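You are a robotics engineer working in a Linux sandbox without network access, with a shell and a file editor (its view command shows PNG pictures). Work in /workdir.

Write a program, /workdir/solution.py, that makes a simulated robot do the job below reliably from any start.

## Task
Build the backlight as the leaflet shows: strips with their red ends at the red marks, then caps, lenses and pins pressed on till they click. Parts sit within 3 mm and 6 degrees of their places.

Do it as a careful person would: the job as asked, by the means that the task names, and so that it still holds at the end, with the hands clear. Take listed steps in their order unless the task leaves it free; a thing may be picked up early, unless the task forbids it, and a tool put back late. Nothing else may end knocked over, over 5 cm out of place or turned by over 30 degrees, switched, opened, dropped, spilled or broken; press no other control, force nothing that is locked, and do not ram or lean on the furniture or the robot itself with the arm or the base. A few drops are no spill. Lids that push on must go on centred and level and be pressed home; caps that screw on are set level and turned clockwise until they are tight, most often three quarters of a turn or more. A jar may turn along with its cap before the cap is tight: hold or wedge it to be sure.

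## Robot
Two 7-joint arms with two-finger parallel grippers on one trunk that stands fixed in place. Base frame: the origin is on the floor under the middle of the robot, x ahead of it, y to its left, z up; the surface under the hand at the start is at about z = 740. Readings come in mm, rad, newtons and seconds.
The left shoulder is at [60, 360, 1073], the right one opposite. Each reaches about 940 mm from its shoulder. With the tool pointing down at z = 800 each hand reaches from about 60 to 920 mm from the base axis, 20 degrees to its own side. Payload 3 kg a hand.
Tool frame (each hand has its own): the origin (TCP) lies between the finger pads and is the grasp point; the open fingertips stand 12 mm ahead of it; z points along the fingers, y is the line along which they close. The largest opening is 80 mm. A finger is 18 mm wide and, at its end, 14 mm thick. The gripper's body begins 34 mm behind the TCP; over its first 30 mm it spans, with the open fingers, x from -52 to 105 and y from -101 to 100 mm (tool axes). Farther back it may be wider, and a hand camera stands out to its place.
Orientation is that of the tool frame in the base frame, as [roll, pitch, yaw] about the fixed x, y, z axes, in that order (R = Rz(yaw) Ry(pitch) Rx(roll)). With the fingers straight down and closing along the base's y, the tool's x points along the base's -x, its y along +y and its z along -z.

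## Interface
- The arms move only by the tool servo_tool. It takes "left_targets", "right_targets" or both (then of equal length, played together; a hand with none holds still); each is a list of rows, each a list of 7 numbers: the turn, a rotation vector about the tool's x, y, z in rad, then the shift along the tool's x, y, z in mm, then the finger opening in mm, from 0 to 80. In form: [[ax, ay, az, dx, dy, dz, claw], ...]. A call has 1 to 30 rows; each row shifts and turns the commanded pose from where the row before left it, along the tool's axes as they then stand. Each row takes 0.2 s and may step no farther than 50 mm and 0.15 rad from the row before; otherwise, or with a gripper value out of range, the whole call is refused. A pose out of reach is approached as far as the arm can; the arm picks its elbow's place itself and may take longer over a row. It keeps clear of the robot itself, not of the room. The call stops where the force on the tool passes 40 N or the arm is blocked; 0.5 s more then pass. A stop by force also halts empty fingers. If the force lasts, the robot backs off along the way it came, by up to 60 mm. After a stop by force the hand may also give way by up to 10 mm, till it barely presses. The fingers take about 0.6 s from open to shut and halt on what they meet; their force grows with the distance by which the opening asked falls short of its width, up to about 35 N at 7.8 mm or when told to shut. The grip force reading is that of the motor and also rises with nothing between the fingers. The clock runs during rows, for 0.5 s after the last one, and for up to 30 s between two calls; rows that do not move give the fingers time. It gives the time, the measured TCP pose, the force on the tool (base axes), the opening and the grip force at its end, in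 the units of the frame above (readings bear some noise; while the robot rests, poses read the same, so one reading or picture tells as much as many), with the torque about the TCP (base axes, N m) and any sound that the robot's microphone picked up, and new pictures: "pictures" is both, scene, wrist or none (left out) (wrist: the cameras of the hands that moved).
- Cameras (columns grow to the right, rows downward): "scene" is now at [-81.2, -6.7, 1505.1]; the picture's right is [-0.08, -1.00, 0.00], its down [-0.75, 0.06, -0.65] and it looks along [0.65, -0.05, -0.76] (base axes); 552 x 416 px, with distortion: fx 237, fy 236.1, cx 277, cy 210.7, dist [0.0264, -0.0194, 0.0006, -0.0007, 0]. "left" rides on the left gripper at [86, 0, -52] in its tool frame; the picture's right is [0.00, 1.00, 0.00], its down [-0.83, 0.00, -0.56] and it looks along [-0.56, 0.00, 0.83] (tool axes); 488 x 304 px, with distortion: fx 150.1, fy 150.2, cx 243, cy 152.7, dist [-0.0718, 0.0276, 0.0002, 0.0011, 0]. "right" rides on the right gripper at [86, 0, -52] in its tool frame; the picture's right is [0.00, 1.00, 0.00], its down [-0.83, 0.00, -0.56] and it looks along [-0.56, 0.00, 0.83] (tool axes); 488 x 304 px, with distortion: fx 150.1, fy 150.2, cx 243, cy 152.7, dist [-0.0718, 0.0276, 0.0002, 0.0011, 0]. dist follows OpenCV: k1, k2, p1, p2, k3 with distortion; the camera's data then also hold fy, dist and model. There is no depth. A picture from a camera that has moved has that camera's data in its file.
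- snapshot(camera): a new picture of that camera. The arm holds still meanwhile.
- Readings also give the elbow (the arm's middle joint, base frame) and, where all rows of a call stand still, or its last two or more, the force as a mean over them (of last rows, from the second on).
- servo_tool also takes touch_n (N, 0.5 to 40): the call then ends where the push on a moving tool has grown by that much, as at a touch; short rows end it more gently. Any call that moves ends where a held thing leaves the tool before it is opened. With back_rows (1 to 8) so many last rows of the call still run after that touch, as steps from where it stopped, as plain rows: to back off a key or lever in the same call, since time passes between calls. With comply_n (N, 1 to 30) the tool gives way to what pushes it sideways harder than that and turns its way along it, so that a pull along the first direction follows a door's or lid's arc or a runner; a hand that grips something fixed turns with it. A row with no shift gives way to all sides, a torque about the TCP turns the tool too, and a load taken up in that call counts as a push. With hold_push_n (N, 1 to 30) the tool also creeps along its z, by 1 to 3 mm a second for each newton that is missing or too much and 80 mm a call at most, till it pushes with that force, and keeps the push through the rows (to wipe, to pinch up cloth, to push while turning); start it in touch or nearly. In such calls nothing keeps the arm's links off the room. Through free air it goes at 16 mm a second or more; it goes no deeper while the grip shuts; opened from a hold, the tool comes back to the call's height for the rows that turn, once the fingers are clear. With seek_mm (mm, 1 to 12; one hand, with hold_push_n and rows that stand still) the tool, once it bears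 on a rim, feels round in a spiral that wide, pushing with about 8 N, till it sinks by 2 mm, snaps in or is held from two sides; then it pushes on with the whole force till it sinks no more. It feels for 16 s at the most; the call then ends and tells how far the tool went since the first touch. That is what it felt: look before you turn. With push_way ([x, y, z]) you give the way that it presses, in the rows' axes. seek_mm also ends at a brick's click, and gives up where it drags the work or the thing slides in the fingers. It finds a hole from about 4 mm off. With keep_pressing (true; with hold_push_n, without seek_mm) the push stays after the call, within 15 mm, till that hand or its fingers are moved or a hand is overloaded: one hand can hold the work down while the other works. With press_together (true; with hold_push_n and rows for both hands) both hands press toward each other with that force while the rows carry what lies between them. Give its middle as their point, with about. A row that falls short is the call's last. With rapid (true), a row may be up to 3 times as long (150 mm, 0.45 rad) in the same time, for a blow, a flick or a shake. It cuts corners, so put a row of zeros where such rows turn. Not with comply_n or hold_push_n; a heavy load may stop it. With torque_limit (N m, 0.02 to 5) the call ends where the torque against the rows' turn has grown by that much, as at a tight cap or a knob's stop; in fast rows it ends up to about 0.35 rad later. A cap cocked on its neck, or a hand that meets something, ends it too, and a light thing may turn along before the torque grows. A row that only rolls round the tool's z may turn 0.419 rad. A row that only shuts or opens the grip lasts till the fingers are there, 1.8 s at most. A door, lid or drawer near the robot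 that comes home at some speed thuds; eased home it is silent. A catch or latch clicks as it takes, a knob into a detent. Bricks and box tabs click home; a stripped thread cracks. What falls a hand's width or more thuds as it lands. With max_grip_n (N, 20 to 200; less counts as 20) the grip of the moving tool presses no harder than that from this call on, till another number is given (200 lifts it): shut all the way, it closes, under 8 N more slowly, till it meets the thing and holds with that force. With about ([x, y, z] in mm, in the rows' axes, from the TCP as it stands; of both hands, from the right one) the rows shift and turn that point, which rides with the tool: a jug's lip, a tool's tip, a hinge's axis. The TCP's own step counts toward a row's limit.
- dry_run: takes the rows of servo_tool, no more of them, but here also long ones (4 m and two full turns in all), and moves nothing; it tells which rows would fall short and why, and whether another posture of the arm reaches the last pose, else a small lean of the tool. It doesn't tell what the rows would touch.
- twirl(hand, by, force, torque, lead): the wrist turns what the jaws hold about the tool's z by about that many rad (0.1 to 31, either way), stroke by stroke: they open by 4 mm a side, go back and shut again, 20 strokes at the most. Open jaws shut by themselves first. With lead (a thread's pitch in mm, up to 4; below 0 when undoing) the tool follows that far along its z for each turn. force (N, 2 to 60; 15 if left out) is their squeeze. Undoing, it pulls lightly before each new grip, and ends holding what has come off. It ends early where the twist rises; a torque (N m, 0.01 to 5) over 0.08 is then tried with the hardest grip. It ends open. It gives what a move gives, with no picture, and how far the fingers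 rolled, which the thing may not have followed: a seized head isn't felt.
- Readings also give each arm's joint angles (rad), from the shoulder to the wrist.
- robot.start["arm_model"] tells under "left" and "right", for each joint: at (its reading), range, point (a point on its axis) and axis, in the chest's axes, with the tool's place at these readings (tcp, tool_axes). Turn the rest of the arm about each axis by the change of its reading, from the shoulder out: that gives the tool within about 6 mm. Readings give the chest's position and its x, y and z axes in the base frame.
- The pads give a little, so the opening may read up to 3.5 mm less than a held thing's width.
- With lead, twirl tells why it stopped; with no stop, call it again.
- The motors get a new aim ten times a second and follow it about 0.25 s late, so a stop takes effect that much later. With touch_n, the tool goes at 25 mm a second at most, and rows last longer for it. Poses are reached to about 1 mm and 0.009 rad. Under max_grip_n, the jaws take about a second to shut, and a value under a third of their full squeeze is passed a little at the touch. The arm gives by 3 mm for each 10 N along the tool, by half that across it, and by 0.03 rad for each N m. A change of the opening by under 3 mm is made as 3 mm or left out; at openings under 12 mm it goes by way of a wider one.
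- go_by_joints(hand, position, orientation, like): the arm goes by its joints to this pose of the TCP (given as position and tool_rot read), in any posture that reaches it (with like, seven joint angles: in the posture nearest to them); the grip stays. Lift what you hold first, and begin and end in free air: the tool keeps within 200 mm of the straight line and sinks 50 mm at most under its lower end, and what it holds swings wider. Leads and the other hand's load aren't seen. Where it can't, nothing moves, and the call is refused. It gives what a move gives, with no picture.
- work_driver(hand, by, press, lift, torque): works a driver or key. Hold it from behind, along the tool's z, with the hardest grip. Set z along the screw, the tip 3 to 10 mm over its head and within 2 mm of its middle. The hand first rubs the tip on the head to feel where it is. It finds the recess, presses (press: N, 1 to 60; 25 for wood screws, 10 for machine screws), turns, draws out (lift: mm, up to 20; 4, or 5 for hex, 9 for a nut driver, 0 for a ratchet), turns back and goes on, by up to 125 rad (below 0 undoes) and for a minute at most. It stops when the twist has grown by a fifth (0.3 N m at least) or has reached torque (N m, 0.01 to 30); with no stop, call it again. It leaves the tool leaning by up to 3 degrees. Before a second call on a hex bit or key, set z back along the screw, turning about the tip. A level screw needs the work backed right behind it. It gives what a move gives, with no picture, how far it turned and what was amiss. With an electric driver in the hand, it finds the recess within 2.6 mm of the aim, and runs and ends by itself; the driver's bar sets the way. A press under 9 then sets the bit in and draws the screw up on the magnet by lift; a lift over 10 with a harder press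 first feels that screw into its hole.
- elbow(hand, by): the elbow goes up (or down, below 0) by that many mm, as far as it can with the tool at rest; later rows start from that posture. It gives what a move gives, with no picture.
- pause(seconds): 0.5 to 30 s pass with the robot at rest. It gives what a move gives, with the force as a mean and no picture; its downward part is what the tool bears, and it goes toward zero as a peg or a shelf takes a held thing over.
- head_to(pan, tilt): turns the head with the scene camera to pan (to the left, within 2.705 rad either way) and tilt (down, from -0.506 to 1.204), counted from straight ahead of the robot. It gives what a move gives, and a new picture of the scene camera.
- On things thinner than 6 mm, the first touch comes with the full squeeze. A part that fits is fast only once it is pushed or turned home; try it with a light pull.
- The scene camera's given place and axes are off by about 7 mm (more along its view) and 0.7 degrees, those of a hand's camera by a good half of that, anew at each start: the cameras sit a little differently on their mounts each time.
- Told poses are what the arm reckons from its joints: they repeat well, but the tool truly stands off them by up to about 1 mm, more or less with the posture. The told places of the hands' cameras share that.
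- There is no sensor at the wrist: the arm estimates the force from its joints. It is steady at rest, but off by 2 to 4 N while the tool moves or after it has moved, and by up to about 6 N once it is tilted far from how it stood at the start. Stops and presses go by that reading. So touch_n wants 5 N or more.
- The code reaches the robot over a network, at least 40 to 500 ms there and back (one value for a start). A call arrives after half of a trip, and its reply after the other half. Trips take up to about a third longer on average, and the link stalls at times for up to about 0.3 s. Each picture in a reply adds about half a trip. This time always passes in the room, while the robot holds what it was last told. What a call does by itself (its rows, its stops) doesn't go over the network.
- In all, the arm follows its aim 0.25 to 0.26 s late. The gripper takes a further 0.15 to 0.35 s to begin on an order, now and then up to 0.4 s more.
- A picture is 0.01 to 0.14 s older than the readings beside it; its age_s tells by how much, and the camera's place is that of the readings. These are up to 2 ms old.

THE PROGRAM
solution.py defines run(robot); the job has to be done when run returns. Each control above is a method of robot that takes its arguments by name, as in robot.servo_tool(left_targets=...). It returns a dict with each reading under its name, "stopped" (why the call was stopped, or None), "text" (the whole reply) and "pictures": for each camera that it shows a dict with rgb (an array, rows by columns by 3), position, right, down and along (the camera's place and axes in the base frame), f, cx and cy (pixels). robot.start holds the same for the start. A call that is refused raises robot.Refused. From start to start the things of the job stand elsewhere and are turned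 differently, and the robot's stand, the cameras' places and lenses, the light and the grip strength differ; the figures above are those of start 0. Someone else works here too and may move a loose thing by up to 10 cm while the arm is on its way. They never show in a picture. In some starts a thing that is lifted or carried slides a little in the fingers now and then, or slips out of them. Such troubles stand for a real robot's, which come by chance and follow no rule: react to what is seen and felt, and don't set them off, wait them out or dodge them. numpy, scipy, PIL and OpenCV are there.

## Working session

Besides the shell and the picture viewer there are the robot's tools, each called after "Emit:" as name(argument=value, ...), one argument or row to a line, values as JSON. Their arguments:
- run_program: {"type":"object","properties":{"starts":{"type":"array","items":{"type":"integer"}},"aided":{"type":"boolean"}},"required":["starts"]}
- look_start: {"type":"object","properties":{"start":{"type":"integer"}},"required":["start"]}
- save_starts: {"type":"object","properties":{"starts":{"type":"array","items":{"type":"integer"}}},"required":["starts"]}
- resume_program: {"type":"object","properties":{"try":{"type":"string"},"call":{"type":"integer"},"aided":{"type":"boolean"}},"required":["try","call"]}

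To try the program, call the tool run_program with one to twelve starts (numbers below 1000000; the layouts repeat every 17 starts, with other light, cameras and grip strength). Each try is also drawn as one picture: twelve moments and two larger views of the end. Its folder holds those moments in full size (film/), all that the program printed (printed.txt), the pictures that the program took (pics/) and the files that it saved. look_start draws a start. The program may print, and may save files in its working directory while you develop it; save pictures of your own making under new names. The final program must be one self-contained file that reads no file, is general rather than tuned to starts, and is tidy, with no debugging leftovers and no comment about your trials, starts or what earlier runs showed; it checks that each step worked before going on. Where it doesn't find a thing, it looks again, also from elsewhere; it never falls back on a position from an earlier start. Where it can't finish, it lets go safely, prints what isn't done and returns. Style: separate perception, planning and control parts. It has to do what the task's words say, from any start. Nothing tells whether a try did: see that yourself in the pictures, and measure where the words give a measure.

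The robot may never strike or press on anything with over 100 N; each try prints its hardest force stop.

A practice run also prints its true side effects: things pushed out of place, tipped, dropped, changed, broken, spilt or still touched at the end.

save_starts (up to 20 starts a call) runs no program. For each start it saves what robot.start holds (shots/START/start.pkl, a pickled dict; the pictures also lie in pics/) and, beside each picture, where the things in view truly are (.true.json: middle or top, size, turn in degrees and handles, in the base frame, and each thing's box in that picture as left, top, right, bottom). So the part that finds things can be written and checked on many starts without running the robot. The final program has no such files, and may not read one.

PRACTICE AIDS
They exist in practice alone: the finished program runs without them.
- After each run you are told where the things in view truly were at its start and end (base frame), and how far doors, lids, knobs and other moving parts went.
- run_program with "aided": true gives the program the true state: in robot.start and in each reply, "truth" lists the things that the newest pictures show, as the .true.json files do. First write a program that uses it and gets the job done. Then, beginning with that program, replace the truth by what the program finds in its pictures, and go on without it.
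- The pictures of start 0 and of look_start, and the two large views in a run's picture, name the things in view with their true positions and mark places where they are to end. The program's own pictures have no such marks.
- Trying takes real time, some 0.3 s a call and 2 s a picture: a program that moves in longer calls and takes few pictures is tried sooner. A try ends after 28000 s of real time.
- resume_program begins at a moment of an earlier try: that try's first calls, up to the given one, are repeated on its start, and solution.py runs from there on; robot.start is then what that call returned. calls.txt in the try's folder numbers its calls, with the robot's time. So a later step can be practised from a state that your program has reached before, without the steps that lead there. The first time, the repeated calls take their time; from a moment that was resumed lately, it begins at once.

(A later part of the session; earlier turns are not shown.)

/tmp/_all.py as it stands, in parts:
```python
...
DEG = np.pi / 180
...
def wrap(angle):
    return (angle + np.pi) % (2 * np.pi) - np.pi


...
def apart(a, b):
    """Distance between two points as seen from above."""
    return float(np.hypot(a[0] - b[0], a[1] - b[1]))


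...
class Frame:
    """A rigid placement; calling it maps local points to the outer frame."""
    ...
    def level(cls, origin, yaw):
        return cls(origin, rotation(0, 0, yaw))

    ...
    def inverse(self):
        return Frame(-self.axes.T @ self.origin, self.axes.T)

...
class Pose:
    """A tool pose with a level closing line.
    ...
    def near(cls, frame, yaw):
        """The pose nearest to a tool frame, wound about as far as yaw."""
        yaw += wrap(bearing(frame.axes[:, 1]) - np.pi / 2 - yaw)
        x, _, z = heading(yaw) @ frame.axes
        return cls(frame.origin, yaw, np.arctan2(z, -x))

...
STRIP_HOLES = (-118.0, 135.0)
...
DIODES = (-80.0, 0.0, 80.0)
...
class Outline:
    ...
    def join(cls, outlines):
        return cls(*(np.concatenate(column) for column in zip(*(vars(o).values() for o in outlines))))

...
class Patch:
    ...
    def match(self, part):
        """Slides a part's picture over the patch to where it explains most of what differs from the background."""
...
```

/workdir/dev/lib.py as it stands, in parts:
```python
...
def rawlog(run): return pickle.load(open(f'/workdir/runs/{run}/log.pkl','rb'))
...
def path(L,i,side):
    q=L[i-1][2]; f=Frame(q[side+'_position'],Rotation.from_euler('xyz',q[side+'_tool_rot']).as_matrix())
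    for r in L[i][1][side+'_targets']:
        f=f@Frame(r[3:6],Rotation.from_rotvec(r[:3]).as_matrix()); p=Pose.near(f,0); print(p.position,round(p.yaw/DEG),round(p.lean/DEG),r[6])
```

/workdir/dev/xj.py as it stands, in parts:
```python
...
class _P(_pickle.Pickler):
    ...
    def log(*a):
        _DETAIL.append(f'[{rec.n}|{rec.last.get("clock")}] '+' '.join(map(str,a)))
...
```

```bash
cd /workdir/dev; cat > s4.py <<'EOF'
from lib import *
import re,os,sys
for run,row in (('020_start68',0),('021_start78',-1),('026_start110',-1),('026_start131',-1),('038_start326',-1),('038_start329',-1),('020_start65',-1)):
    d='/workdir/runs/'+run
    D=open(d+'/detail.txt').read(); L=rawlog(run)
    first=int(re.search(r'\[(\d+)\|[\d.]+\] ADVANCE (cap|lens)',D)[1]); last=None; print('=====',run)
    for i,(n,k,q) in enumerate(L):
        T=q.get('truth')
        if not T or i<first: continue
        c=[t for t in T if 'chassis' in t['name']]
        if not c: continue
        ch=Frame.level(c[0]['centre'],c[0]['yaw']*DEG).inverse()
        S=[(ch(t['centre']),t) for t in T if t['name']=='diode strip' and t['centre'][2]<759]
        S=[s for s in S if round(s[0][1]/60)==row]
        if not S: continue
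        x=S[0][0][0]
        if last is None or abs(x-last)>1.15:
            h=[h for h in ('left','right') if h+'_targets' in k]
            print(i,f'{x:+.1f}',c[0]['centre'],S[0][1]['centre'],S[0][1]['tilt'],h and (len(k[h[0]+'_targets']),ch(q[h[0]+'_position']).round(1),q[h[0]+'_contact_force'],q[h[0]+'_opening'],q.get('heard'),{a:b for a,b in k.items() if 'targets' not in a}))
            last=x
EOF
python3 s4.py
```

```text
===== 020_start68
64 +0.0 [563.0, -34.0, 750.0] [563.0, -34.0, 755.0] 0 (4, array([-29.2,  22.7, 123.4]), [-1.2, -0.4, 0.1], 25.7, None, {'pictures': 'wrist'})
205 +3.2 [561.0, -34.0, 750.0] [564.0, -33.0, 755.0] 0 (8, array([82.5,  0.8, 17.7]), [-0.4, 1.4, 1.9], 16.8, None, {'touch_n': 6})
883 +1.9 [557.0, -34.0, 750.0] [559.0, -34.0, 755.0] 0 (8, array([-40.5,  29.3,  20.2]), [-2.3, 0.7, -1.6], 11.4, None, {'touch_n': 6})
===== 021_start78
56 -0.4 [654.0, 39.0, 750.0] [626.0, -15.0, 755.0] 0 (4, array([ 59.7, -33.2, 122.4]), [2.1, 1.7, -0.5], 25.5, None, {'pictures': 'wrist'})
234 -2.8 [656.0, 36.0, 750.0] [628.0, -15.0, 755.0] 0 (8, array([ -4.4, -58.2,  18. ]), [0.6, -1.9, 0.3], 16.4, None, {'touch_n': 6})
262 -1.3 [655.0, 37.0, 750.0] [627.0, -15.0, 755.0] 0 (3, array([-81.8, -59.3,  16.2]), [-0.9, -1.5, -2.3], 16.4, None, {})
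263 -2.7 [655.0, 37.0, 750.0] [626.0, -14.0, 755.0] 0 (1, array([-82. , -59.2,  17.5]), [-2.2, -0.9, -0.3], 26.2, None, {})
===== 026_start110
58 +0.6 [621.0, 20.0, 750.0] [630.0, -40.0, 755.0] 0 (4, array([-47.5,   7.5, 123.1]), [1.0, -0.5, 0.0], 25.6, None, {'pictures': 'wrist'})
257 +2.6 [619.0, 18.0, 750.0] [631.0, -41.0, 755.0] 0 (7, array([  1.2, -60.1,  19.8]), [0.0, -0.6, 2.2], 16.4, None, {'touch_n': 6})
===== 026_start131
80 +0.5 [583.0, 1.0, 750.0] [565.0, -56.0, 755.0] 0 (4, array([ 51.6,   1.5, 122.2]), [-0.5, -2.2, -0.5], 25.8, None, {'pictures': 'wrist'})
271 -2.6 [587.0, -4.0, 750.0] [565.0, -60.0, 755.0] 0 (8, array([ 76.8, -59.4,  18. ]), [1.2, -0.5, -1.4], 16.3, None, {'touch_n': 6})
520 -1.3 [587.0, -6.0, 750.0] [566.0, -63.0, 755.0] 0 (3, array([-39.5,  30.4,  17.9]), [2.3, -0.9, 0.2], 11.8, None, {})
===== 038_start326
73 -0.1 [608.0, 89.0, 750.0] [548.0, 86.0, 755.0] 0 (14, array([  2. ,  31.4, 123.3]), [-1.4, 0.6, -1.3], 50.3, None, {'pictures': 'wrist'})
332 -3.1 [608.0, 87.0, 750.0] [548.0, 87.0, 755.0] 0 (8, array([ 76.9, -60.2,  18.6]), [-0.3, 1.0, 0.0], 16.2, None, {'touch_n': 6})
===== 038_start329
74 -0.9 [569.0, -4.0, 750.0] [541.0, -57.0, 755.0] 0 (4, array([-58.1, -10.8, 123.9]), [0.4, -0.6, 0.5], 25.9, None, {'pictures': 'wrist'})
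302 +0.6 [571.0, -6.0, 750.0] [543.0, -60.0, 755.0] 0 (1, array([ 80.4, -60.7,  19. ]), [-0.6, -0.6, 9.6], 16.2, None, {})
===== 020_start65
63 -0.4 [694.0, -2.0, 750.0] [684.0, 57.0, 755.0] 0 (6, array([ 46.6, -67.1, 123.8]), [-2.0, -1.1, 1.1], 25.9, None, {'pictures': 'wrist'})
250 +0.8 [694.0, -3.0, 750.0] [683.0, 55.0, 755.0] 0 (2, array([ 80.7, -59.1,  17.1]), [1.0, 1.5, 2.3], 16.6, None, {})
```

```bash
cd /workdir/dev; cat > s5.py <<'EOF'
from lib import *
import re,os,sys
rows=[]
for d in sorted(glob.glob('/workdir/runs/0[23]*_start*')):
    run=os.path.basename(d)
    if not os.path.exists(d+'/log.pkl') or not os.path.exists(d+'/detail.txt'): continue
    D=open(d+'/detail.txt').read()
    if 'ADVANCE lens' not in D or not D.startswith('[') or int(re.match(r'\[(\d+)',D)[1])>30: continue
    L=rawlog(run)
    def get(i,name,near=None):
        T=[t for t in L[i][2].get('truth') or [] if name==t['name']]
        if near is not None: T=sorted(T,key=lambda t:apart(t['centre'],near))
        return T[0] if T else None
    for i,(n,k,q) in enumerate(L):
        if 'touch_n' not in k or not q.get('truth'): continue
        h=[h for h in ('left','right') if h+'_targets' in k][0]
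        c0,c1=get(i-1,'backlight chassis'),get(i,'backlight chassis')
        if not c0 or not c1: continue
        ch=Frame.level(c0['centre'],c0['yaw']*DEG).inverse(); p=ch(q[h+'_position'])
        op=q[h+'_opening']
        if abs(p[0])>150 or abs(p[1])>80 or not 10<op<18: continue
        kind='lens' if op>15 else 'cap' if abs(p[0])>100 else 'pin'
        name={'lens':'diode lens','cap':'retaining cap'}.get(kind)
        l0=get(i-1,name,q[h+'_position']) if name else None; l1=get(i,name,q[h+'_position']) if name else None
        others=sum(1 for t in q['truth'] if t['name']=='diode lens' and abs(ch(t['centre'])[1]-p[1])<8 and abs(ch(t['centre'])[0])<90)-1
        tool=Pose.near(Frame(q[h+'_position'],Rotation.from_euler('xyz',q[h+'_tool_rot']).as_matrix()),0)
        rows.append((run,i,kind,apart(c0['centre'],c1['centre']),p.round(1),l0 and l0['tilt'],l1 and (l1['tilt'],l1['centre'][2]),others,bool(q['stopped']),q[h+'_contact_force'],round(tool.lean/DEG),round(wrap(tool.yaw-c0['yaw']*DEG)/DEG),h))
pickle.dump(rows,open('/tmp/s5.pkl','wb'))
for kind in ('cap','lens','pin'):
    d=np.array([r[3] for r in rows if r[2]==kind]); print(kind,len(d),[(t,int((d>t).sum())) for t in (0.5,1.2,1.9,2.5)])
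for r in rows:
    if r[3]>1.3: print(*r)
EOF
python3 s5.py
```

```text
cap 518 [(0.5, 38), (1.2, 3), (1.9, 0), (2.5, 0)]
lens 533 [(0.5, 66), (1.2, 17), (1.9, 11), (2.5, 2)]
pin 248 [(0.5, 56), (1.2, 13), (1.9, 2), (2.5, 0)]
020_start58 327 pin 1.4142135623730951 [ 40.8 -30.   19. ] None None -1 True [-0.2, 2.0, -0.1] 0 96 left
020_start59 423 pin 1.4142135623730951 [-39.   29.8  21.2] None None -1 True [-2.2, 1.1, 0.7] 0 -99 left
020_start61 313 lens 1.4142135623730951 [ 81.  -56.7  18.1] 0 (0, 758.0) 1 True [0.6, -1.0, 3.3] 0 -48 left
020_start65 155 cap 1.4142135623730951 [-116.    -0.9   20.1] 0 (1, 760.0) -1 True [-0.9, -1.0, 1.5] 20 -175 right
020_start65 384 pin 1.4142135623730951 [-39.6  28.6  20.2] None None -1 True [2.4, -0.6, 3.6] 0 95 left
020_start66 338 pin 2.23606797749979 [ 40.2 -28.7  21.8] None None -1 True [-1.2, 0.3, -0.8] 0 -90 left
020_start68 205 lens 2.23606797749979 [80.3  0.4 17.7] 1 (1, 758.0) 0 False [-0.4, 1.4, 1.9] 0 28 left
020_start68 816 lens 1.4142135623730951 [-78.   -1.6  18.3] 1 (1, 757.0) 1 True [0.9, 2.2, -2.7] 10 163 right
020_start68 838 lens 2.0 [ 0.2  1.1 18.2] 0 (0, 757.0) 1 True [-1.2, 0.5, -1.3] 0 -17 left
021_start78 234 lens 2.8284271247461903 [ -0.7 -59.2  18. ] 0 (4, 759.0) 0 True [0.6, -1.9, 0.3] 0 -18 left
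021_start78 373 pin 1.4142135623730951 [-41.4  30.4  20.2] None None -1 True [-0.2, -2.7, 0.0] 0 87 left
022_start74 372 pin 1.4142135623730951 [-41.1  29.4  20.6] None None -1 True [-0.2, 0.1, -1.2] 0 87 left
022_start75 241 lens 1.4142135623730951 [-82.3   1.9  18.8] 0 (0, 758.0) 1 True [-0.3, 0.2, 2.2] 0 -145 left
022_start76 383 pin 1.4142135623730951 [ 39.2 -31.1  23.2] None None -1 True [1.6, 3.0, 6.1] 0 -98 left
022_start80 439 pin 1.4142135623730951 [ 40.5 -28.2  21.3] None None -1 True [-0.1, -0.4, 1.8] 0 -101 left
022_start82 377 lens 1.4142135623730951 [80.8 59.6 18.2] 1 (1, 758.0) 0 True [1.1, -0.4, 3.3] 0 95 left
022_start86 342 lens 2.23606797749979 [-77.2 -60.4  19. ] 0 (0, 758.0) 1 False [-0.7, 1.1, 0.8] 0 -131 left
026_start110 216 lens 2.23606797749979 [-1.7 59.8 18.6] 0 (0, 758.0) 1 True [0.1, 1.1, 1.2] 0 52 left
026_start110 306 lens 2.23606797749979 [ 81.5 -60.2  19. ] 0 (0, 758.0) 1 True [-0.7, -0.2, 0.4] 0 -9 left
026_start110 410 lens 2.0 [-80.4  59.3  19.8] 0 (0, 757.0) 0 True [1.2, 1.7, -0.9] 0 172 left
026_start110 440 lens 1.4142135623730951 [  1.  -59.9  18.5] 1 (1, 758.0) 2 False [-0.4, 3.2, 2.9] 0 -9 left
026_start110 487 pin 1.4142135623730951 [ 39.2 -29.4  19.1] None None -1 True [2.1, 3.1, -0.3] 0 -98 left
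026_start131 271 lens 3.605551275463989 [ 80.3 -60.3  18. ] 1 (4, 759.0) 0 True [1.2, -0.5, -1.4] 0 -11 left
026_start131 288 lens 2.23606797749979 [ -3.6 -61.6  17.5] 0 (1, 758.0) 1 False [0.8, -1.0, 0.0] 0 -11 left
038_start320 181 cap 1.4142135623730951 [-115.6   -1.8   22. ] 1 (0, 760.0) -1 True [1.4, -0.6, 0.2] 20 -160 right
038_start323 105 cap 1.4142135623730951 [133.8 -62.1  20.3] 0 (0, 760.0) -1 True [-0.1, -1.3, 2.1] 0 -17 right
038_start324 232 lens 1.4142135623730951 [ 2.8 -0.8 18.4] 1 (1, 758.0) 1 True [0.1, 1.2, 2.6] 0 34 left
038_start324 383 pin 2.0 [ 42.4 -31.6  22. ] None None -1 True [0.2, 0.7, 1.8] 0 -86 left
038_start325 439 pin 1.4142135623730951 [-41.3  30.1  19.4] None None -1 True [0.8, -0.7, -1.8] 0 91 left
038_start326 332 lens 2.0 [ 78.9 -60.3  18.6] 0 (1, 758.0) 0 False [-0.3, 1.0, 0.0] 0 -18 left
038_start327 411 pin 1.4142135623730951 [ 39.9 -29.6  21.3] None None -1 True [-0.4, -1.1, -1.7] 0 6 left
038_start330 246 lens 2.0 [-2.4  0.2 20.1] 0 (0, 758.0) 0 True [1.0, 1.1, -1.4] 0 -144 left
038_start331 438 pin 1.4142135623730951 [-40.2  30.9  20.5] None None -1 True [2.8, -1.6, 0.6] 0 -98 left
```

```bash
cd /workdir/dev; cat > s6.py <<'EOF'
"""strip offsets at the end, from a least-squares fit to all true places"""
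from lib import *
import re,os,sys
def offsets(T):
    c=[t for t in T if t['name']=='backlight chassis']
    if not c: return {}
    c=c[0]; ch=Frame.level(c['centre'],c['yaw']*DEG).inverse()
    A=[((0,0),c['centre'][:2])]; S={}
    for t in T:
        p=ch(t['centre']); r=round(p[1]/60)
        if abs(p[0])>150 or abs(p[1])>70 or t['centre'][2]>763 or t['tilt']>5: continue
        if t['name']=='retaining cap':
            x=min(STRIP_HOLES,key=lambda x:abs(x-p[0]))
            if abs(x-p[0])<4: A.append(((x,r*60),t['centre'][:2]))
        if t['name']=='diode lens':
            x=min(DIODES,key=lambda x:abs(x-p[0]))
            if abs(x-p[0])<6: S.setdefault(r,[]).append((x,t['centre']))
        if t['name']=='diode strip': S.setdefault(r,[]).append((0,t['centre']))
    if len(A)<5: return {}
    a=np.array([x for x,_ in A],float); b=np.array([x for _,x in A],float)
    f=least_squares(lambda v:(Frame.level((v[0],v[1],0),v[2])(np.c_[a,0*a[:,0]])[:,:2]-b).ravel(),[*c['centre'][:2],c['yaw']*DEG]).x
    inv=Frame.level((f[0],f[1],0),f[2]).inverse()
    return {r:np.mean([inv(p)[:2]-(x,r*60) for x,p in v],0) for r,v in S.items() if len(v)>2}
if __name__=='__main__':
  allo=[]
  for d in sorted(glob.glob('/workdir/runs/0[23]*_start*')):
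    run=os.path.basename(d)
    if not os.path.exists(d+'/log.pkl') or not os.path.exists(d+'/detail.txt'): continue
    D=open(d+'/detail.txt').read()
    if 'ADVANCE pin' not in D or int(re.match(r'\[(\d+)',D)[1])>30: continue
    L=rawlog(run); first=int(re.search(r'\[(\d+)\|[\d.]+\] ADVANCE pin',D)[1]); H={}; seen=set()
    for n,k,q in L[first:]:
        T=q.get('truth') or []; key=str(sorted((t['name'],t['centre']) for t in T if 'pin' not in t['name']))
        if key in seen: continue
        seen.add(key)
        for r,o in offsets(T).items(): H.setdefault(r,[]).append(o)
    if H:
        print(run,' | '.join(f"{np.mean(H[r],0)[0]:+.1f} {np.mean(H[r],0)[1]:+.1f} (last {np.mean(H[r][-3:],0)[0]:+.1f})" for r in sorted(H)))
EOF
python3 s6.py
```

```text
020_start52 +0.5 +0.0 (last +0.1) | -0.3 +0.1 (last -0.3) | -0.6 +0.1 (last -0.5)
020_start53 +0.1 -0.2 (last +0.1) | +0.1 -0.0 (last -0.3) | +0.3 +0.1 (last +0.3)
020_start55 +0.5 +0.2 (last +0.5) | +0.2 +0.3 (last +0.2) | -0.4 +0.0 (last -0.3)
020_start57 -0.2 -0.5 (last -0.1) | +0.1 -0.5 (last +0.2) | +0.4 -0.6 (last +0.5)
020_start58 +0.2 -0.4 (last +0.2) | -0.5 -0.2 (last -0.5)
020_start59 +0.3 -0.3 (last +0.2) | +0.3 -0.0 (last +0.0) | +0.4 -0.3 (last +0.4)
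020_start61 +0.2 +0.3 (last +0.6) | +0.4 +0.5 (last +0.4) | -0.0 +0.4 (last +0.4)
020_start63 +0.1 +0.1 (last -0.1) | +0.4 -0.0 (last +0.4) | +0.6 -0.3 (last +0.6)
020_start64 -0.0 +0.3 (last +0.1) | -0.2 +0.5 (last -0.5) | -0.0 -0.4 (last +0.4)
020_start65 +0.6 +0.1 (last +0.7) | +0.0 +0.2 (last +0.7) | -0.2 -0.6 (last +0.2)
020_start66 -0.3 +0.1 (last -0.3) | -0.2 +0.4 (last -0.3) | -0.4 +0.4 (last -0.7)
020_start68 -0.3 +0.6 (last -0.3) | +2.7 -0.3 (last +2.6) | -0.3 +0.1 (last -0.1)
021_start70 -0.1 -0.3 (last -0.2) | -0.6 +0.0 (last -0.9) | -0.4 -0.2 (last -0.4)
021_start78 -2.6 +0.5 (last -2.5) | +0.2 -0.1 (last +0.4) | +0.4 -0.8 (last +0.4)
022_start71 -0.4 +0.3 (last -0.2) | +0.1 +0.6 (last +0.1) | -0.0 +0.4 (last +0.1)
022_start72 -0.1 +0.5 (last -0.1) | -0.1 +0.4 (last -0.3) | -0.2 +0.4 (last -0.3)
022_start74 +0.2 -0.3 (last +0.0) | +0.6 -0.6 (last +0.5) | +0.3 -0.1 (last +0.3)
022_start75 +0.1 +0.1 (last +0.2) | -0.3 +0.3 (last -0.2) | -0.5 -0.6 (last -0.4)
022_start76 +0.1 -0.1 (last +0.2) | +0.1 -0.4 (last +0.1) | +0.4 -0.3 (last +0.2)
022_start77 -0.9 -0.2 (last -0.9) | -0.0 -0.2 (last -0.0) | +0.1 -0.2 (last -0.0)
022_start80 +0.1 -0.1 (last +0.0) | +0.3 +0.0 (last +0.3) | +0.4 +0.2 (last +0.1)
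022_start81 +0.2 -0.0 (last +0.2) | -0.0 -0.3 (last -0.0) | -0.1 +0.2 (last -0.1)
022_start82 -0.0 +0.1 (last -0.2) | -0.3 -0.2 (last -0.1) | +0.0 +0.1 (last +0.1)
022_start83 +0.4 -0.2 (last +0.5) | +0.5 +0.6 (last +0.6) | -0.3 +0.6 (last +0.1)
022_start84 -0.1 +0.2 (last -0.3) | -0.1 +0.2 (last -0.3) | -0.0 +0.5 (last -0.1)
022_start86 +0.1 -0.2 (last +0.2) | +0.4 -0.2 (last +0.4) | +0.2 -0.4 (last +0.3)
026_start110 +2.9 -0.8 (last +2.8) | +0.1 +0.1 (last -0.1) | +0.0 -0.0 (last -0.0)
026_start131 -2.5 -0.5 (last -2.4) | +0.1 +0.1 (last -0.2) | +0.4 -0.3 (last +0.2)
026_start134 +0.9 +0.5 (last +0.5) | +1.0 -0.3 (last +1.0) | -0.1 +0.1 (last -0.2)
026_start139 +0.3 +0.5 (last +0.3) | +0.1 -0.1 (last +0.3) | +0.3 -0.1 (last +0.0)
026_start52 -0.1 +0.1 (last -0.0) | -0.5 -0.0 (last -0.5) | -0.2 -0.0 (last -0.0)
026_start63 +0.4 -0.4 (last +0.3) | +0.1 -0.5 (last +0.1) | +0.5 -0.2 (last +0.6)
026_start65 -0.0 +0.0 (last -0.3) | -0.1 -0.1 (last -0.1) | -0.5 +0.6 (last -0.4)
026_start71 -0.1 +0.1 (last +0.3) | -0.4 +0.2 (last +0.1) | +0.6 -0.4 (last +0.4)
026_start77 +0.2 +0.7 (last +0.2) | -0.1 +0.6 (last -0.1) | +0.6 -0.3 (last +0.6)
026_start80 +0.6 +0.6 (last +0.9) | +0.0 +0.5 (last +0.2) | +0.1 +0.3 (last -0.0)
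026_start84 -0.3 -0.3 (last -0.4) | -0.0 +0.0 (last +0.1) | -0.1 -0.4 (last -0.1)
026_start86 -0.2 +0.1 (last -0.3) | -0.1 -0.2 (last +0.5) | +0.1 -0.1 (last +0.3)
030_start155 -0.0 -0.5 (last +0.2) | -0.2 -0.3 (last -0.0) | -0.0 -0.6 (last +0.8)
038_start320 +0.4 +0.2 (last +0.7) | -0.3 -0.2 (last -0.2) | +0.4 +0.1 (last +0.7)
038_start321 -0.3 +0.2 (last +0.6) | -0.0 +0.2 (last -0.0) | -0.1 +0.1 (last +0.0)
038_start322 -0.0 -0.3 (last +0.3) | +0.3 +0.1 (last -0.2) | -0.5 +0.6 (last -0.2)
038_start323 +0.4 -0.5 (last +0.1) | -0.6 +0.3 (last -0.4) | +0.6 -0.1 (last +0.6)
038_start324 +0.0 -0.1 (last -0.1) | +0.2 -0.1 (last +0.1) | +0.3 +0.1 (last +0.1)
038_start325 -0.1 +0.3 (last +0.0) | -0.0 -0.0 (last +0.0) | +0.0 +0.1 (last -0.1)
038_start326 -2.1 +0.7 (last -2.6) | -0.0 +0.1 (last +0.0) | +0.0 +0.3 (last +0.1)
038_start327 +0.5 +0.2 (last +0.3) | +0.1 +0.4 (last +0.5) | +0.0 +0.3 (last +0.0)
038_start329 +0.4 -0.2 (last +0.4) | -0.5 -0.3 (last -0.4) | +0.4 -0.3 (last +0.2)
038_start330 +0.1 -0.1 (last +0.3) | +0.2 -0.5 (last +0.3) | -0.0 +0.5 (last -0.0)
038_start331 +0.6 -0.4 (last +0.6) | +0.2 -0.4 (last +0.2) | -0.5 -0.5 (last -0.3)
```

```bash
cd /workdir; cat src/c3_planner.py
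```

```text
@dataclass
class Transfer:
    """How a thing is taken, how the tool will lean at the put, and whether that is at a seat.

    hold is the thing's frame in the tool's; spare is how much deeper than pick
    the fingers should go if they find room.
    """
    side: str
    pick: Pose
    hold: Frame
    width: float
    opening: float
    put_lean: float
    seating: bool = True
    spare: float = 0.0


@dataclass
class Drag:
    """At start, a fingertip of a hand with that opening stands on a part; it then draws the part along by shift."""
    side: str
    opening: float
    start: Pose
    shift: np.ndarray


class Planner:
    """Chooses poses and routes that the arms can reach and that touch nothing."""

    YAWS = np.arange(0, 360, 15) * DEG
    LEAN_RANGE = (-50 * DEG, 35 * DEG)
    LEAN_OVER_HOLDER = 41 * DEG
    MILD_LEANS = (0, -10, 10, -20, 20, -30, 30)
    STEEP_LEANS = (35, -40, -50)
    TRAVEL_HEIGHT = 46.0
    EASY_REACH = 780.0
    DETOUR_COST = 5.0
    PARKING = vec(380, 520, 220)
    STATIONS = ((690, 420), (660, 120), (420, 120), (430, 420))

    def __init__(self, scene, arms, without=None):
        self.scene, self.arms, self.without = scene, arms, without
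        self.relief = Relief(scene.table, scene.pieces(without))
        self._hole_costs = {}

    def _turn_cost(self, side, yaw):
        pose = self.arms[side].pose
        return 0.2 * abs(yaw - pose.yaw) + (apart(pose.position, self.parking(side).position) < 20)

    def _pose(self, side, grip, target, yaw, lean):
        return Pose.placing(grip, target, self.arms[side].reach.wound(target, yaw), lean)

    def _effort(self, side, pose, opening, width=None):
        reach = self.arms[side].reach
        strain = reach.strain(pose)
        across = (-reach.mirror * pose.frame([(0, 0, 0), (0, 0, -250)])[:, 1]).max()
        trespass = max(0.0, across - 120) / 100 + max(0.0, across - 280) / 20
        return strain + trespass + crowding(self.relief, pose, opening, width) if np.isfinite(strain) else strain

    def _drag_effort(self, drag):
        steps = drag.start.steps_to(drag.start.moved(drag.shift), 6, 1)
        return max(self._effort(drag.side, step, drag.opening) for step in steps)

    # Ways and views

    def route(self, side, goal, load):
        """A safe way from where an arm stands to the goal, with load's points in its hand, or None."""
        arm = self.arms[side]
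        points = np.vstack([BODY_POINTS, finger_points(round(arm.opening))[::3], load])

        def lifted(pose):
            return pose.raised(max(0.0, self.scene.table + self.TRAVEL_HEIGHT - pose.frame(points)[:, 2].min()))

        def safe(way):
            steps = [step for a, b in zip(way, way[1:]) for step in a.steps_to(b, 15, 0.1)]
            return all(arm.reach.strain(step, 1) < np.inf and self.relief.clears(step.frame(points), 6, 1.5)
                       for step in steps)

        ends = [lifted(arm.pose), lifted(goal)]
        selections = (slice(0, 4), slice(0, 3), slice(1, 4), slice(1, 3))
        limits = ((900,), (640,), (540, 500), (450,))
        for selection, radii, leaning, rise in itertools.product(selections, limits, (1, 0), (0, 70, 160)):
            first, last = (arm.reach.within(end, *radii).raised(rise) for end in ends)
            vias = [first, lifted(replace(first, lean=leaning * first.lean)),
                    lifted(replace(last, lean=leaning * last.lean)), last]
            way = [ends[0], *vias[selection], ends[1]]
            if safe(way):
                return way + [goal]
        return None

    def parking(self, side):
        """Where an arm is out of the other one's way."""
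        return Pose(self.PARKING * (1, self.arms[side].reach.mirror, 1) + self.scene.table * UP, 0.0)

    def stations(self, side, turn):
        """Poses that overlook an arm's half of the table; each turn has other ones."""
        mirror = self.arms[side].reach.mirror
        shift, yaw = (55 * heading(2.4 * turn), 25 * DEG * np.sin(2 * turn)) if turn else (np.zeros(3), 0.0)
        poses = [self._pose(side, CAMERA, vec(x, mirror * y, self.scene.table + 280) + shift, mirror * yaw, -18 * DEG)
                 for x, y in self.STATIONS]
        choices = [[self.arms[side].reach.within(pose, radius) for radius in (900, 680, 640, 600)] for pose in poses]
        usable = [[pose for pose in choice if self._effort(side, pose, 40) < np.inf] for choice in choices]
        return [choice[0] for choice in usable if choice]

    def look(self, side, target, distance, slant=0.0, yaws=YAWS):
        """The cost and the pose of a clear view of a point, from about that distance and angle off the vertical."""
        def ray(yaw, off):
            return heading(yaw) * np.sin(slant + off) - UP * np.cos(slant + off)

        def pose(yaw, off, aside, length):
            return self._pose(side, CAMERA, target - length * ray(yaw, off), yaw, slant + off + aside - CAMERA_TILT)

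        def further_cost(choice):
            sight_line = target - np.arange(22, choice[3], 3)[:, None] * ray(*choice[:2])
            return self._effort(side, pose(*choice).raised(-12), 40) if self.relief.clears(sight_line, 3, 0) else np.inf

        candidates = [(self._turn_cost(side, self.arms[side].reach.wound(target, yaw)) + abs(off) / 8
                       + abs(aside - 12) / 20 + further * 4, (yaw, off * DEG, aside * DEG, distance * (1 + further)))
                      for yaw in yaws for off in (0, -12, 12, 24, 36) for aside in (0, 12, 24)
                      for further in (0, 0.2, 0.5)]
        cost, choice = cheapest(candidates, further_cost)
        return cost, choice and pose(*choice)

    def calibration_looks(self, side):
        """Views of the chassis from several sides and distances."""
        chassis, reach = self.scene.chassis, self.arms[side].reach
        looks = [self.look(side, chassis((x, 0, FLOOR_HEIGHT)), distance, slant * DEG,
                           reach.outward(chassis.origin) + (reach.mirror * turn + vec(0, -15, 15)) * DEG)
                 for x, distance, slant, turn in ((0, 270, 4, 0), (-70, 170, 0, 45), (-70, 150, 24, 0),
                                                  (40, 170, 0, -30), (-60, 170, 0, -90))]
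        return [pose for _, pose in looks if pose]

    def bench(self, near, room=45):
        """Free places on the table, each with a cost for its distance and for being close to the edge."""
        places = self.scene.bare_table * (1, 1, 0) + self.scene.table * UP
        places = places[self.relief.under(places, room) < self.scene.table + 1]
        return [(apart(place, near) / 120 + max(0, 120 - self.scene.inland(place)) / 40, place) for place in places]

    def probe(self, side):
        """A pose in which the shut fingertips would just touch a free place on the table, or None."""
        reach = self.arms[side].reach
        poses = [(cost, Pose(place + FINGER_TIP * UP, reach.outward(place)))
                 for cost, place in self.bench(self.scene.chassis.origin, 60)]
        return cheapest(poses, lambda pose: self._effort(side, pose.raised(1), 0))[1]

    # Strips

    @staticmethod
    def _strip_grips(strip):
        """The cost of each way of holding a strip, with its frame in the tool's and the bite that it lacks.

        The last item tells whether the strip is held squarely enough to go over its studs.
        """
        roll = np.clip(np.arctan2(strip.axes[2, 1], strip.axes[2, 2]), -80 * DEG, 80 * DEG)
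        for turn, lean in itertools.product(vec(0, 180, 90, -90) * DEG, vec(0, -10, 10, -20, 20) * DEG):
            across = abs(np.sin(turn)) < 0.5
            rolled = Frame(axes=rotation(roll if across else 0, 0, 0))
            edge, plug = (rolled([(0, -y, z), (0, y, z)])[:, 2].min()
                          for y, z in ((STRIP_HALF[1], 0), (PLUG_HALF_WIDTH, PLUG_HEIGHT)))
            if across and abs(roll) < 22 * DEG:
                for offset, spare in itertools.product((0, -18, 18, -45, 45, -64, 64, -100, 100, 125), (0, 1.5, 3)):
                    tool = Pose(vec(offset, 0, edge + 7.5 + spare), turn, lean)
                    yield (abs(lean) * 7 + abs(offset) / 30 + spare ** 2 * (0.6 + abs(offset) / 60),
                           tool.frame.inverse() @ rolled, spare, abs(roll) < 9 * DEG)
            for spare in (0, 2, 4):
                tip = plug - PLUG_HEIGHT + 1 + spare + FINGER_HALF_WIDTH * abs(np.sin(lean))
                tool = Pose.placing(FINGER_TIP * UP, vec(PLUG[0], 0, tip), turn, lean)
                yield abs(lean) * 14 + 3 + spare ** 2 / 2, tool.frame.inverse() @ rolled, spare, False

    def strip_transfer(self, strip, tried):
        """The best way to take a strip to a bare rib, or else to where it will lie flat, or None."""
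        def further_cost(transfer):
            effort = self._effort(transfer.side, transfer.pick, transfer.opening, transfer.width)
            return effort + self.bed(transfer, transfer.hold)[0] if np.isfinite(effort) else effort

        detour_cost = 2 if any(apart(strip.origin, point) < 15 for point in tried) else 20
        candidates = []
        for cost, hold, spare, square in self._strip_grips(strip):
            x, y, z = hold(STRIP_POINTS).T
            y = y[(abs(x) < FINGER_HALF_WIDTH) & (z < FINGER_TIP + 0.5) & (abs(y) < 25)]
            hold, width = Frame((0, -(y.min() + y.max()) / 2, 0)) @ hold, round(np.ptp(y))
            for side in self.arms:
                pick = self.laying(side, hold, strip)
                repeats = sum(apart(pick.position, point) < 8 for point in tried)
                candidates += [(cost + 3 * repeats + gap_cost + detour_cost * (not seating),
                                Transfer(side, pick, hold, width, width + 2 * gap, pick.lean, seating, spare))
                               for gap_cost, gap in ((0, 7), (2, 3.5)) for seating in {square, False}]
        return cheapest(candidates, further_cost)[1]

    def laying(self, side, hold, place):
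        """The pose that brings a strip, held like that, to a place, as nearly as a level closing line allows."""
        tool = place @ hold.inverse()
        pose = Pose.near(tool, self.arms[side].reach.wound(tool.origin, bearing(tool.axes[:, 1]) - np.pi / 2))
        grip = hold.inverse()(FINGER_TIP * UP) * (1, 0, 0)
        return Pose.placing(hold(grip), place(grip), pose.yaw, pose.lean)

    def bed(self, transfer, hold):
        """The cost of the best place for a strip held like that, and that place, its seat and the tool's pose.

        Far ribs come first, so that no strip is carried over a laid one.  A
        strip that is not to be seated yet goes across the chassis' walls.
        """
        chassis, rack = self.scene.chassis, self.scene.furniture.get("rack", self.scene.chassis)
        if transfer.seating:
            beds = sorted(((chassis @ Frame(seat.point), seat) for seat in self.scene.open_seats(None)),
                          key=lambda pair: -apart(pair[0].origin, rack.origin))
        else:
            beds = [(way, None) for x in (-40, 40, 0, -80, 80) for way in both_ways(
                chassis @ Frame.level((x, 0, WALL_HEIGHT + STRIP_THICKNESS + 1), np.pi / 2))]
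        face = grid(np.arange(-STRIP_HALF[0], STRIP_HALF[0], 3), STRIP_HALF[1] * vec(-1.2, -0.5, 0.5, 1.2))
        beds = [(place, seat) for place, seat in beds if self.relief.clears(place(face.reshape(-1, 3)), 0, 1)]
        candidates = []
        for rank, (place, seat) in enumerate(beds):
            put = self.laying(transfer.side, hold, place)
            slant = 0.0 if seat else abs((put.frame @ hold).axes[2, 1])
            candidates.append((rank * (0.5 if seat else 0.1), (place, seat, put.raised(slant * STRIP_HALF[1]))))
        return cheapest(candidates,
                        lambda choice: 1.5 * self._effort(transfer.side, choice[2], transfer.width + 6, transfer.width))

    def strip_drag(self, strip):
        """The best way to draw a strip lengthwise, clear of the chassis' nearer end, or None."""
        way = heading(strip.yaw)
        shift = 12 * way * (1 if (strip.origin - self.scene.chassis.origin) @ way < 6 else -1)
        touches = itertools.product(self.arms, (-22, 22, -58, 58, 105), (0, -8, 8), strip.yaw + self.YAWS[::6])
        return cheapest([(abs(x) / 50 + abs(y) / 4,
                          Drag(side, 0, self._pose(side, FINGER_TIP * UP, strip((x, y, 0.5)), yaw, 0), shift))
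                         for side, x, y, yaw in touches], self._drag_effort)[1]

    # Caps, lenses and pins

    def part_transfer(self, part):
        """The best way to bring a part to a seat, or else one step nearer to that, or None.

        What lies in the chassis is hard to make out, so it is not seated straight away.
        """
        doubtful = part.upright and self.scene.over_chassis(part.centre)
        cost, transfer = (np.inf, None) if doubtful else self._transfer(part, True)
        if cost > self.DETOUR_COST:
            detour_cost, detour = self._transfer(part, False)
            if detour:
                detour_cost += self.place(detour.side, part, detour.hold, detour.put_lean)[0]
            if detour_cost + self.DETOUR_COST < cost:
                return detour
        return transfer

    def _handlings(self, part, advance):
        """The cost, yaw, pick lean and put lean of each way of handling a part.

        To advance is to seat an upright part, to stand up a lying one and to
        lay down an inverted one; else the part is only moved to a better place.
        """
        level = part.upright or part.inverted
        if part.upright or not advance:
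            for yaw, lean in itertools.product(self.YAWS, self.MILD_LEANS + (() if advance else self.STEEP_LEANS)):
                skew = 0.0 if level else 3 * abs(np.sin(2 * yaw)) + 2 * abs(np.sin(yaw))
                yield abs(lean) / 8 + skew, yaw + part.yaw * (not level), lean * DEG, lean * DEG
            return
        turns = (itertools.product(self.YAWS, (np.pi / 2, -np.pi / 2)) if level
                 else [(part.yaw, part.tilt), (part.yaw + np.pi, -part.tilt)])
        low, high = self.LEAN_RANGE
        for (yaw, turn), lean in itertools.product(turns, np.linspace(low, high, 18)):
            put_lean = np.clip(lean + turn, low, self.LEAN_OVER_HOLDER if part.kind is PIN else high)
            short = abs(lean + turn - put_lean) / DEG
            if short < (6 if part.kind is PIN else 11):
                yield short / 4 + abs(lean + put_lean) / (30 * DEG), yaw, lean, put_lean

    @staticmethod
    def _grips(part, yaw, lean, put_lean, seating):
        """The cost of some points of the tool at which a part's centre may be held, each with the width gripped."""
        turn = Frame(axes=Pose(np.zeros(3), yaw, lean).frame.axes.T @ part.frame.axes)
        hoops = turn(part.kind.hoops)
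        put = Part.at(part.kind, Pose(np.zeros(3), 0, put_lean).frame @ turn)
        grips = []
        for x in (0, -1.5, 1.5, -3, 3, -5, 5, -7, 7):
            points = hoops[abs(hoops[:, 0] + x) < FINGER_HALF_WIDTH + 1]
            low, high = points[:, 1].min(), points[:, 1].max()
            contacts = [points[abs(points[:, 1] - extreme) < 0.13] for extreme in (low, high)]
            column = []
            for z in np.arange(6, 15, 0.5):
                grip = vec(x, -(low + high) / 2, z)
                bite = min(pad_margin(grip + contact).max() for contact in contacts)
                room = part.clearance + tip_height(grip, lean)
                drop = max(0.0, 0.5 - put.clearance - tip_height(grip, put_lean))
                if bite > 1.8 and room > (1.3 if seating else 0.45) and drop < 5:
                    cost = (0.6 * max(0, 5 + 1.5 * seating - bite) + max(0, 3.5 - bite) + 0.03 * x * x
                            + 0.1 * abs(room - 3) + 0.6 * max(0, 1.5 - room) + 0.4 * drop + max(0, drop - 3.8))
                    column.append((cost, grip, round(high - low)))
            grips += [min(column, key=lambda entry: entry[0]), column[-1]] if column else []
        return grips

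    def _transfer(self, part, advance):
        seating = advance and part.upright
        level = part.upright or part.inverted
        grips = functools.lru_cache(None)(lambda *angles: self._grips(part, *angles, seating))
        seat_cost = functools.lru_cache(None)(lambda side, lean, *grip: self.seat(side, part.kind, vec(*grip), lean)[0])
        candidates = []
        for side, (cost, yaw, lean, put_lean) in itertools.product(self.arms, self._handlings(part, advance)):
            rough = self._pose(side, vec(0, 0, 10), part.centre, yaw, lean)
            if np.isfinite(self.arms[side].reach.strain(rough, 1)):
                if advance and part.kind is PIN and not seating:
                    cost += self._hole_cost(side, put_lean)
                candidates += [(cost + grip_cost + gap_cost + self._turn_cost(side, rough.yaw),
                                (side, yaw, lean, put_lean, grip, width, width + 2 * gap))
                               for grip_cost, grip, width in grips(0.0 if level else yaw, lean, put_lean)
                               for gap_cost, gap in ((0, 6), (1, 4), (3, 2.5))]

        def further_cost(choice):
            side, yaw, lean, put_lean, grip, width, opening = choice
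            effort = self._effort(side, self._pose(side, grip, part.centre, yaw, lean), opening, width)
            return effort + seat_cost(side, put_lean, *grip) if seating and np.isfinite(effort) else effort

        cost, choice = cheapest(candidates, further_cost)
        if choice is None:
            return cost, None
        side, yaw, lean, put_lean, grip, width, opening = choice
        pick = self._pose(side, grip, part.centre, yaw, lean)
        return cost, Transfer(side, pick, pick.frame.inverse() @ part.frame, width, opening, put_lean, seating)

    def _shifts(self, part, tried):
        """The cost of each free way to draw a part to a roomy place within easy reach, other than those tried."""
        floor, hoops = part.centre[2] - part.clearance, part.frame(part.kind.hoops)
        grip, yaws = (FINGER_TIP + 1 - part.clearance) * UP, self.scene.chassis.yaw + self.YAWS
        openings = [round(np.ptp(hoops @ heading(yaw + np.pi / 2))) + 14 for yaw in yaws[:12]]
        for direction, length in itertools.product(yaws, (10, 18, 28, 40, 60)):
            path = part.centre + np.arange(4, length + 1, 2)[:, None] * heading(direction)
            if self.relief.under(path, round(part.kind.radius - 2)).max() < floor + 2.5:
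                room = min(crowding(self.relief, Pose.placing(grip, path[-1], yaw), opening)
                           for yaw, opening in zip(yaws, openings))
                distance = min(apart(path[-1], arm.reach.shoulder) for arm in self.arms.values())
                yield (min(room + length / 15, 12 - length / 15) + max(0, distance - self.EASY_REACH) / 5
                       + 4 * sum(apart(path[-1], point) < 8 for point in tried), path[-1] - part.centre)

    def _touches(self, part):
        """The cost of each way to set a fingertip on top of a part, with the side, the opening and the pose."""
        top = part.centre + part.clearance * UP
        fingers = [(abs(y) / 6, 0, y) for y in (0, -9, 9, -14, 14)] + [
            (3, 80, sign * (80 + FINGER_THICKNESS) / 2) for sign in (-1, 1)]
        spots = [(abs(ahead) / 6, 0, ahead) for ahead in (0, -5, 5, -9, 9)] + [
            (abs(lean) / 8 + 8 * share, lean, -np.sign(lean) * share * part.kind.radius)
            for lean in (-20, 20, -30, 30, *self.STEEP_LEANS) for share in (0, 0.5)]
        for side, yaw, (finger_cost, opening, y), (spot_cost, lean, ahead) in itertools.product(
                self.arms, self.scene.chassis.yaw + self.YAWS, fingers, spots):
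            edge = vec(np.sign(lean) * (FINGER_HALF_WIDTH - 1), y, FINGER_TIP)
            pose = self._pose(side, edge, top + ahead * heading(yaw), yaw, lean * DEG)
            effort = self._effort(side, pose, opening)
            if np.isfinite(effort):
                yield finger_cost + spot_cost + effort, side, opening, pose

    def drag(self, part, tried):
        """The best way to draw a part to where the fingers can get round it, or None."""
        pairs = itertools.product(self._touches(part), self._shifts(part, tried))
        candidates = [(cost + shift_cost, Drag(*touch, shift)) for (cost, *touch), (shift_cost, shift) in pairs]
        return cheapest(candidates, self._drag_effort)[1]

    def _effort_over(self, side, place, yaw, lean):
        """A rough measure for handling a part at a place."""
        return self._effort(side, self._pose(side, FINGER_TIP * UP, place + 8 * UP, yaw, lean), 30)

    def _hole_cost(self, side, lean):
        if (side, lean) not in self._hole_costs:
            efforts = [self._effort_over(side, hole, yaw, lean)
                       for hole in self.scene.free_holes() for yaw in self.YAWS]
            self._hole_costs[side, lean] = min(efforts, default=np.inf)
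        return self._hole_costs[side, lean]

    def seat(self, side, kind, grip, lean, seats=None):
        """The cost of the best open seat for a part held like that, and that seat with the tool's pose."""
        chassis = self.scene.chassis
        seats = seats or [seat for seat in self.scene.open_seats(kind)
                          if self.scene.is_free(chassis(seat.point), kind, self.without)]
        candidates = []
        for seat, yaw in itertools.product(seats, self.YAWS):
            pose = self._pose(side, grip, chassis(seat.point), yaw, lean)
            poor_view = (abs(chassis.inverse()(pose.frame(CAMERA))[:2]) - (90, 50)).clip(0).sum() / 60
            candidates.append((poor_view + self._turn_cost(side, pose.yaw), (seat, pose)))
        return cheapest(candidates, lambda pair: 1.5 * self._effort(side, pair[1], round(2 * kind.radius + 8)))

    def over_seat(self, side, seat):
        """A pose with the fingertips on top of a seat's part, or None."""
        choices = [self.seat(side, seat.kind, (FINGER_TIP + seat.kind.half_height) * UP, lean * DEG, [seat])[1]
                   for lean in (0, 15, -15)]
        return next((choice[1] for choice in choices if choice), None)

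    def pressing(self, side, top):
        """A pose, turned like the arm's and as upright as may be, with the fingertips' lowest edge on a point."""
        def leaning(lean):
            edge = vec(np.clip(lean / (5 * DEG), -1, 1) * (FINGER_HALF_WIDTH - 1), 0, FINGER_TIP)
            return Pose.placing(edge, top, arm.pose.yaw, lean)

        arm = self.arms[side]
        return min((leaning(share * arm.pose.lean) for share in (1, 0.5, 0)),
                   key=lambda pose: arm.reach.strain(pose.raised(15)) + abs(pose.lean) / (5 * DEG))

    def place(self, side, part, hold, lean):
        """The cost of the place from which a part is best taken on, and that place with the tool's pose.

        An upright pin goes into a hole of the holder, all else onto the table.
        """
        put = Part.at(part.kind, Pose(np.zeros(3), 0, lean).frame @ hold)
        height = max(put.clearance, 0.5 - tip_height(hold.origin, lean))
        places = ([(0.0, hole) for hole in self.scene.free_holes()] if part.kind is PIN and put.upright
                  else self.bench(part.centre))
        low, high = self.LEAN_RANGE

        @functools.lru_cache(None)
        def onward_cost(taker, next_lean):
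            if put.upright:
                cramped = 15 + apart(self.arms[taker].reach.shoulder, self.scene.chassis.origin) / 100
                return min(cramped, *(self.seat(taker, part.kind, z * UP, next_lean)[0] + z - 10 for z in (10, 12)))
            return self._hole_cost(taker, self.LEAN_OVER_HOLDER if next_lean < 0 else low) if part.kind is PIN else 0.0

        @functools.lru_cache(None)
        def next_cost(index, top_toward):
            if put.upright:
                ways = itertools.product(self.YAWS[::3], vec(0, -10, 20, -20) * DEG)
            elif put.inverted:
                ways = itertools.product(self.YAWS[::3], (low, high))
            else:
                ways = [(top_toward, low), (top_toward + np.pi, high)]
            return min(onward_cost(taker, way[1]) + self._effort_over(taker, places[index][1], *way)
                       + 2 * (taker != side) for way in ways for taker in self.arms)

        def pose_at(index, yaw):
            pose = self._pose(side, hold.origin, places[index][1] + height * UP, yaw, lean)
            if part.kind is PIN and put.upright:
                return pose.moved((places[index][1] - (pose.frame @ hold)(PEG_TIP)) * (1, 1, 0))
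            return pose

        def further_cost(choice):
            index, yaw = choice
            effort = self._effort(side, pose_at(index, yaw), 32)
            top_toward = 0.0 if put.upright or put.inverted else yaw + put.yaw
            return effort + next_cost(index, top_toward) if np.isfinite(effort) else effort

        candidates = [(cost + 0.5 * self._turn_cost(side, self.arms[side].reach.wound(place, yaw)), (index, yaw))
                      for index, (cost, place) in enumerate(places) for yaw in self.YAWS]
        cost, choice = cheapest(candidates, further_cost)
        return cost, choice and (places[choice[0]][1], pose_at(*choice))
```

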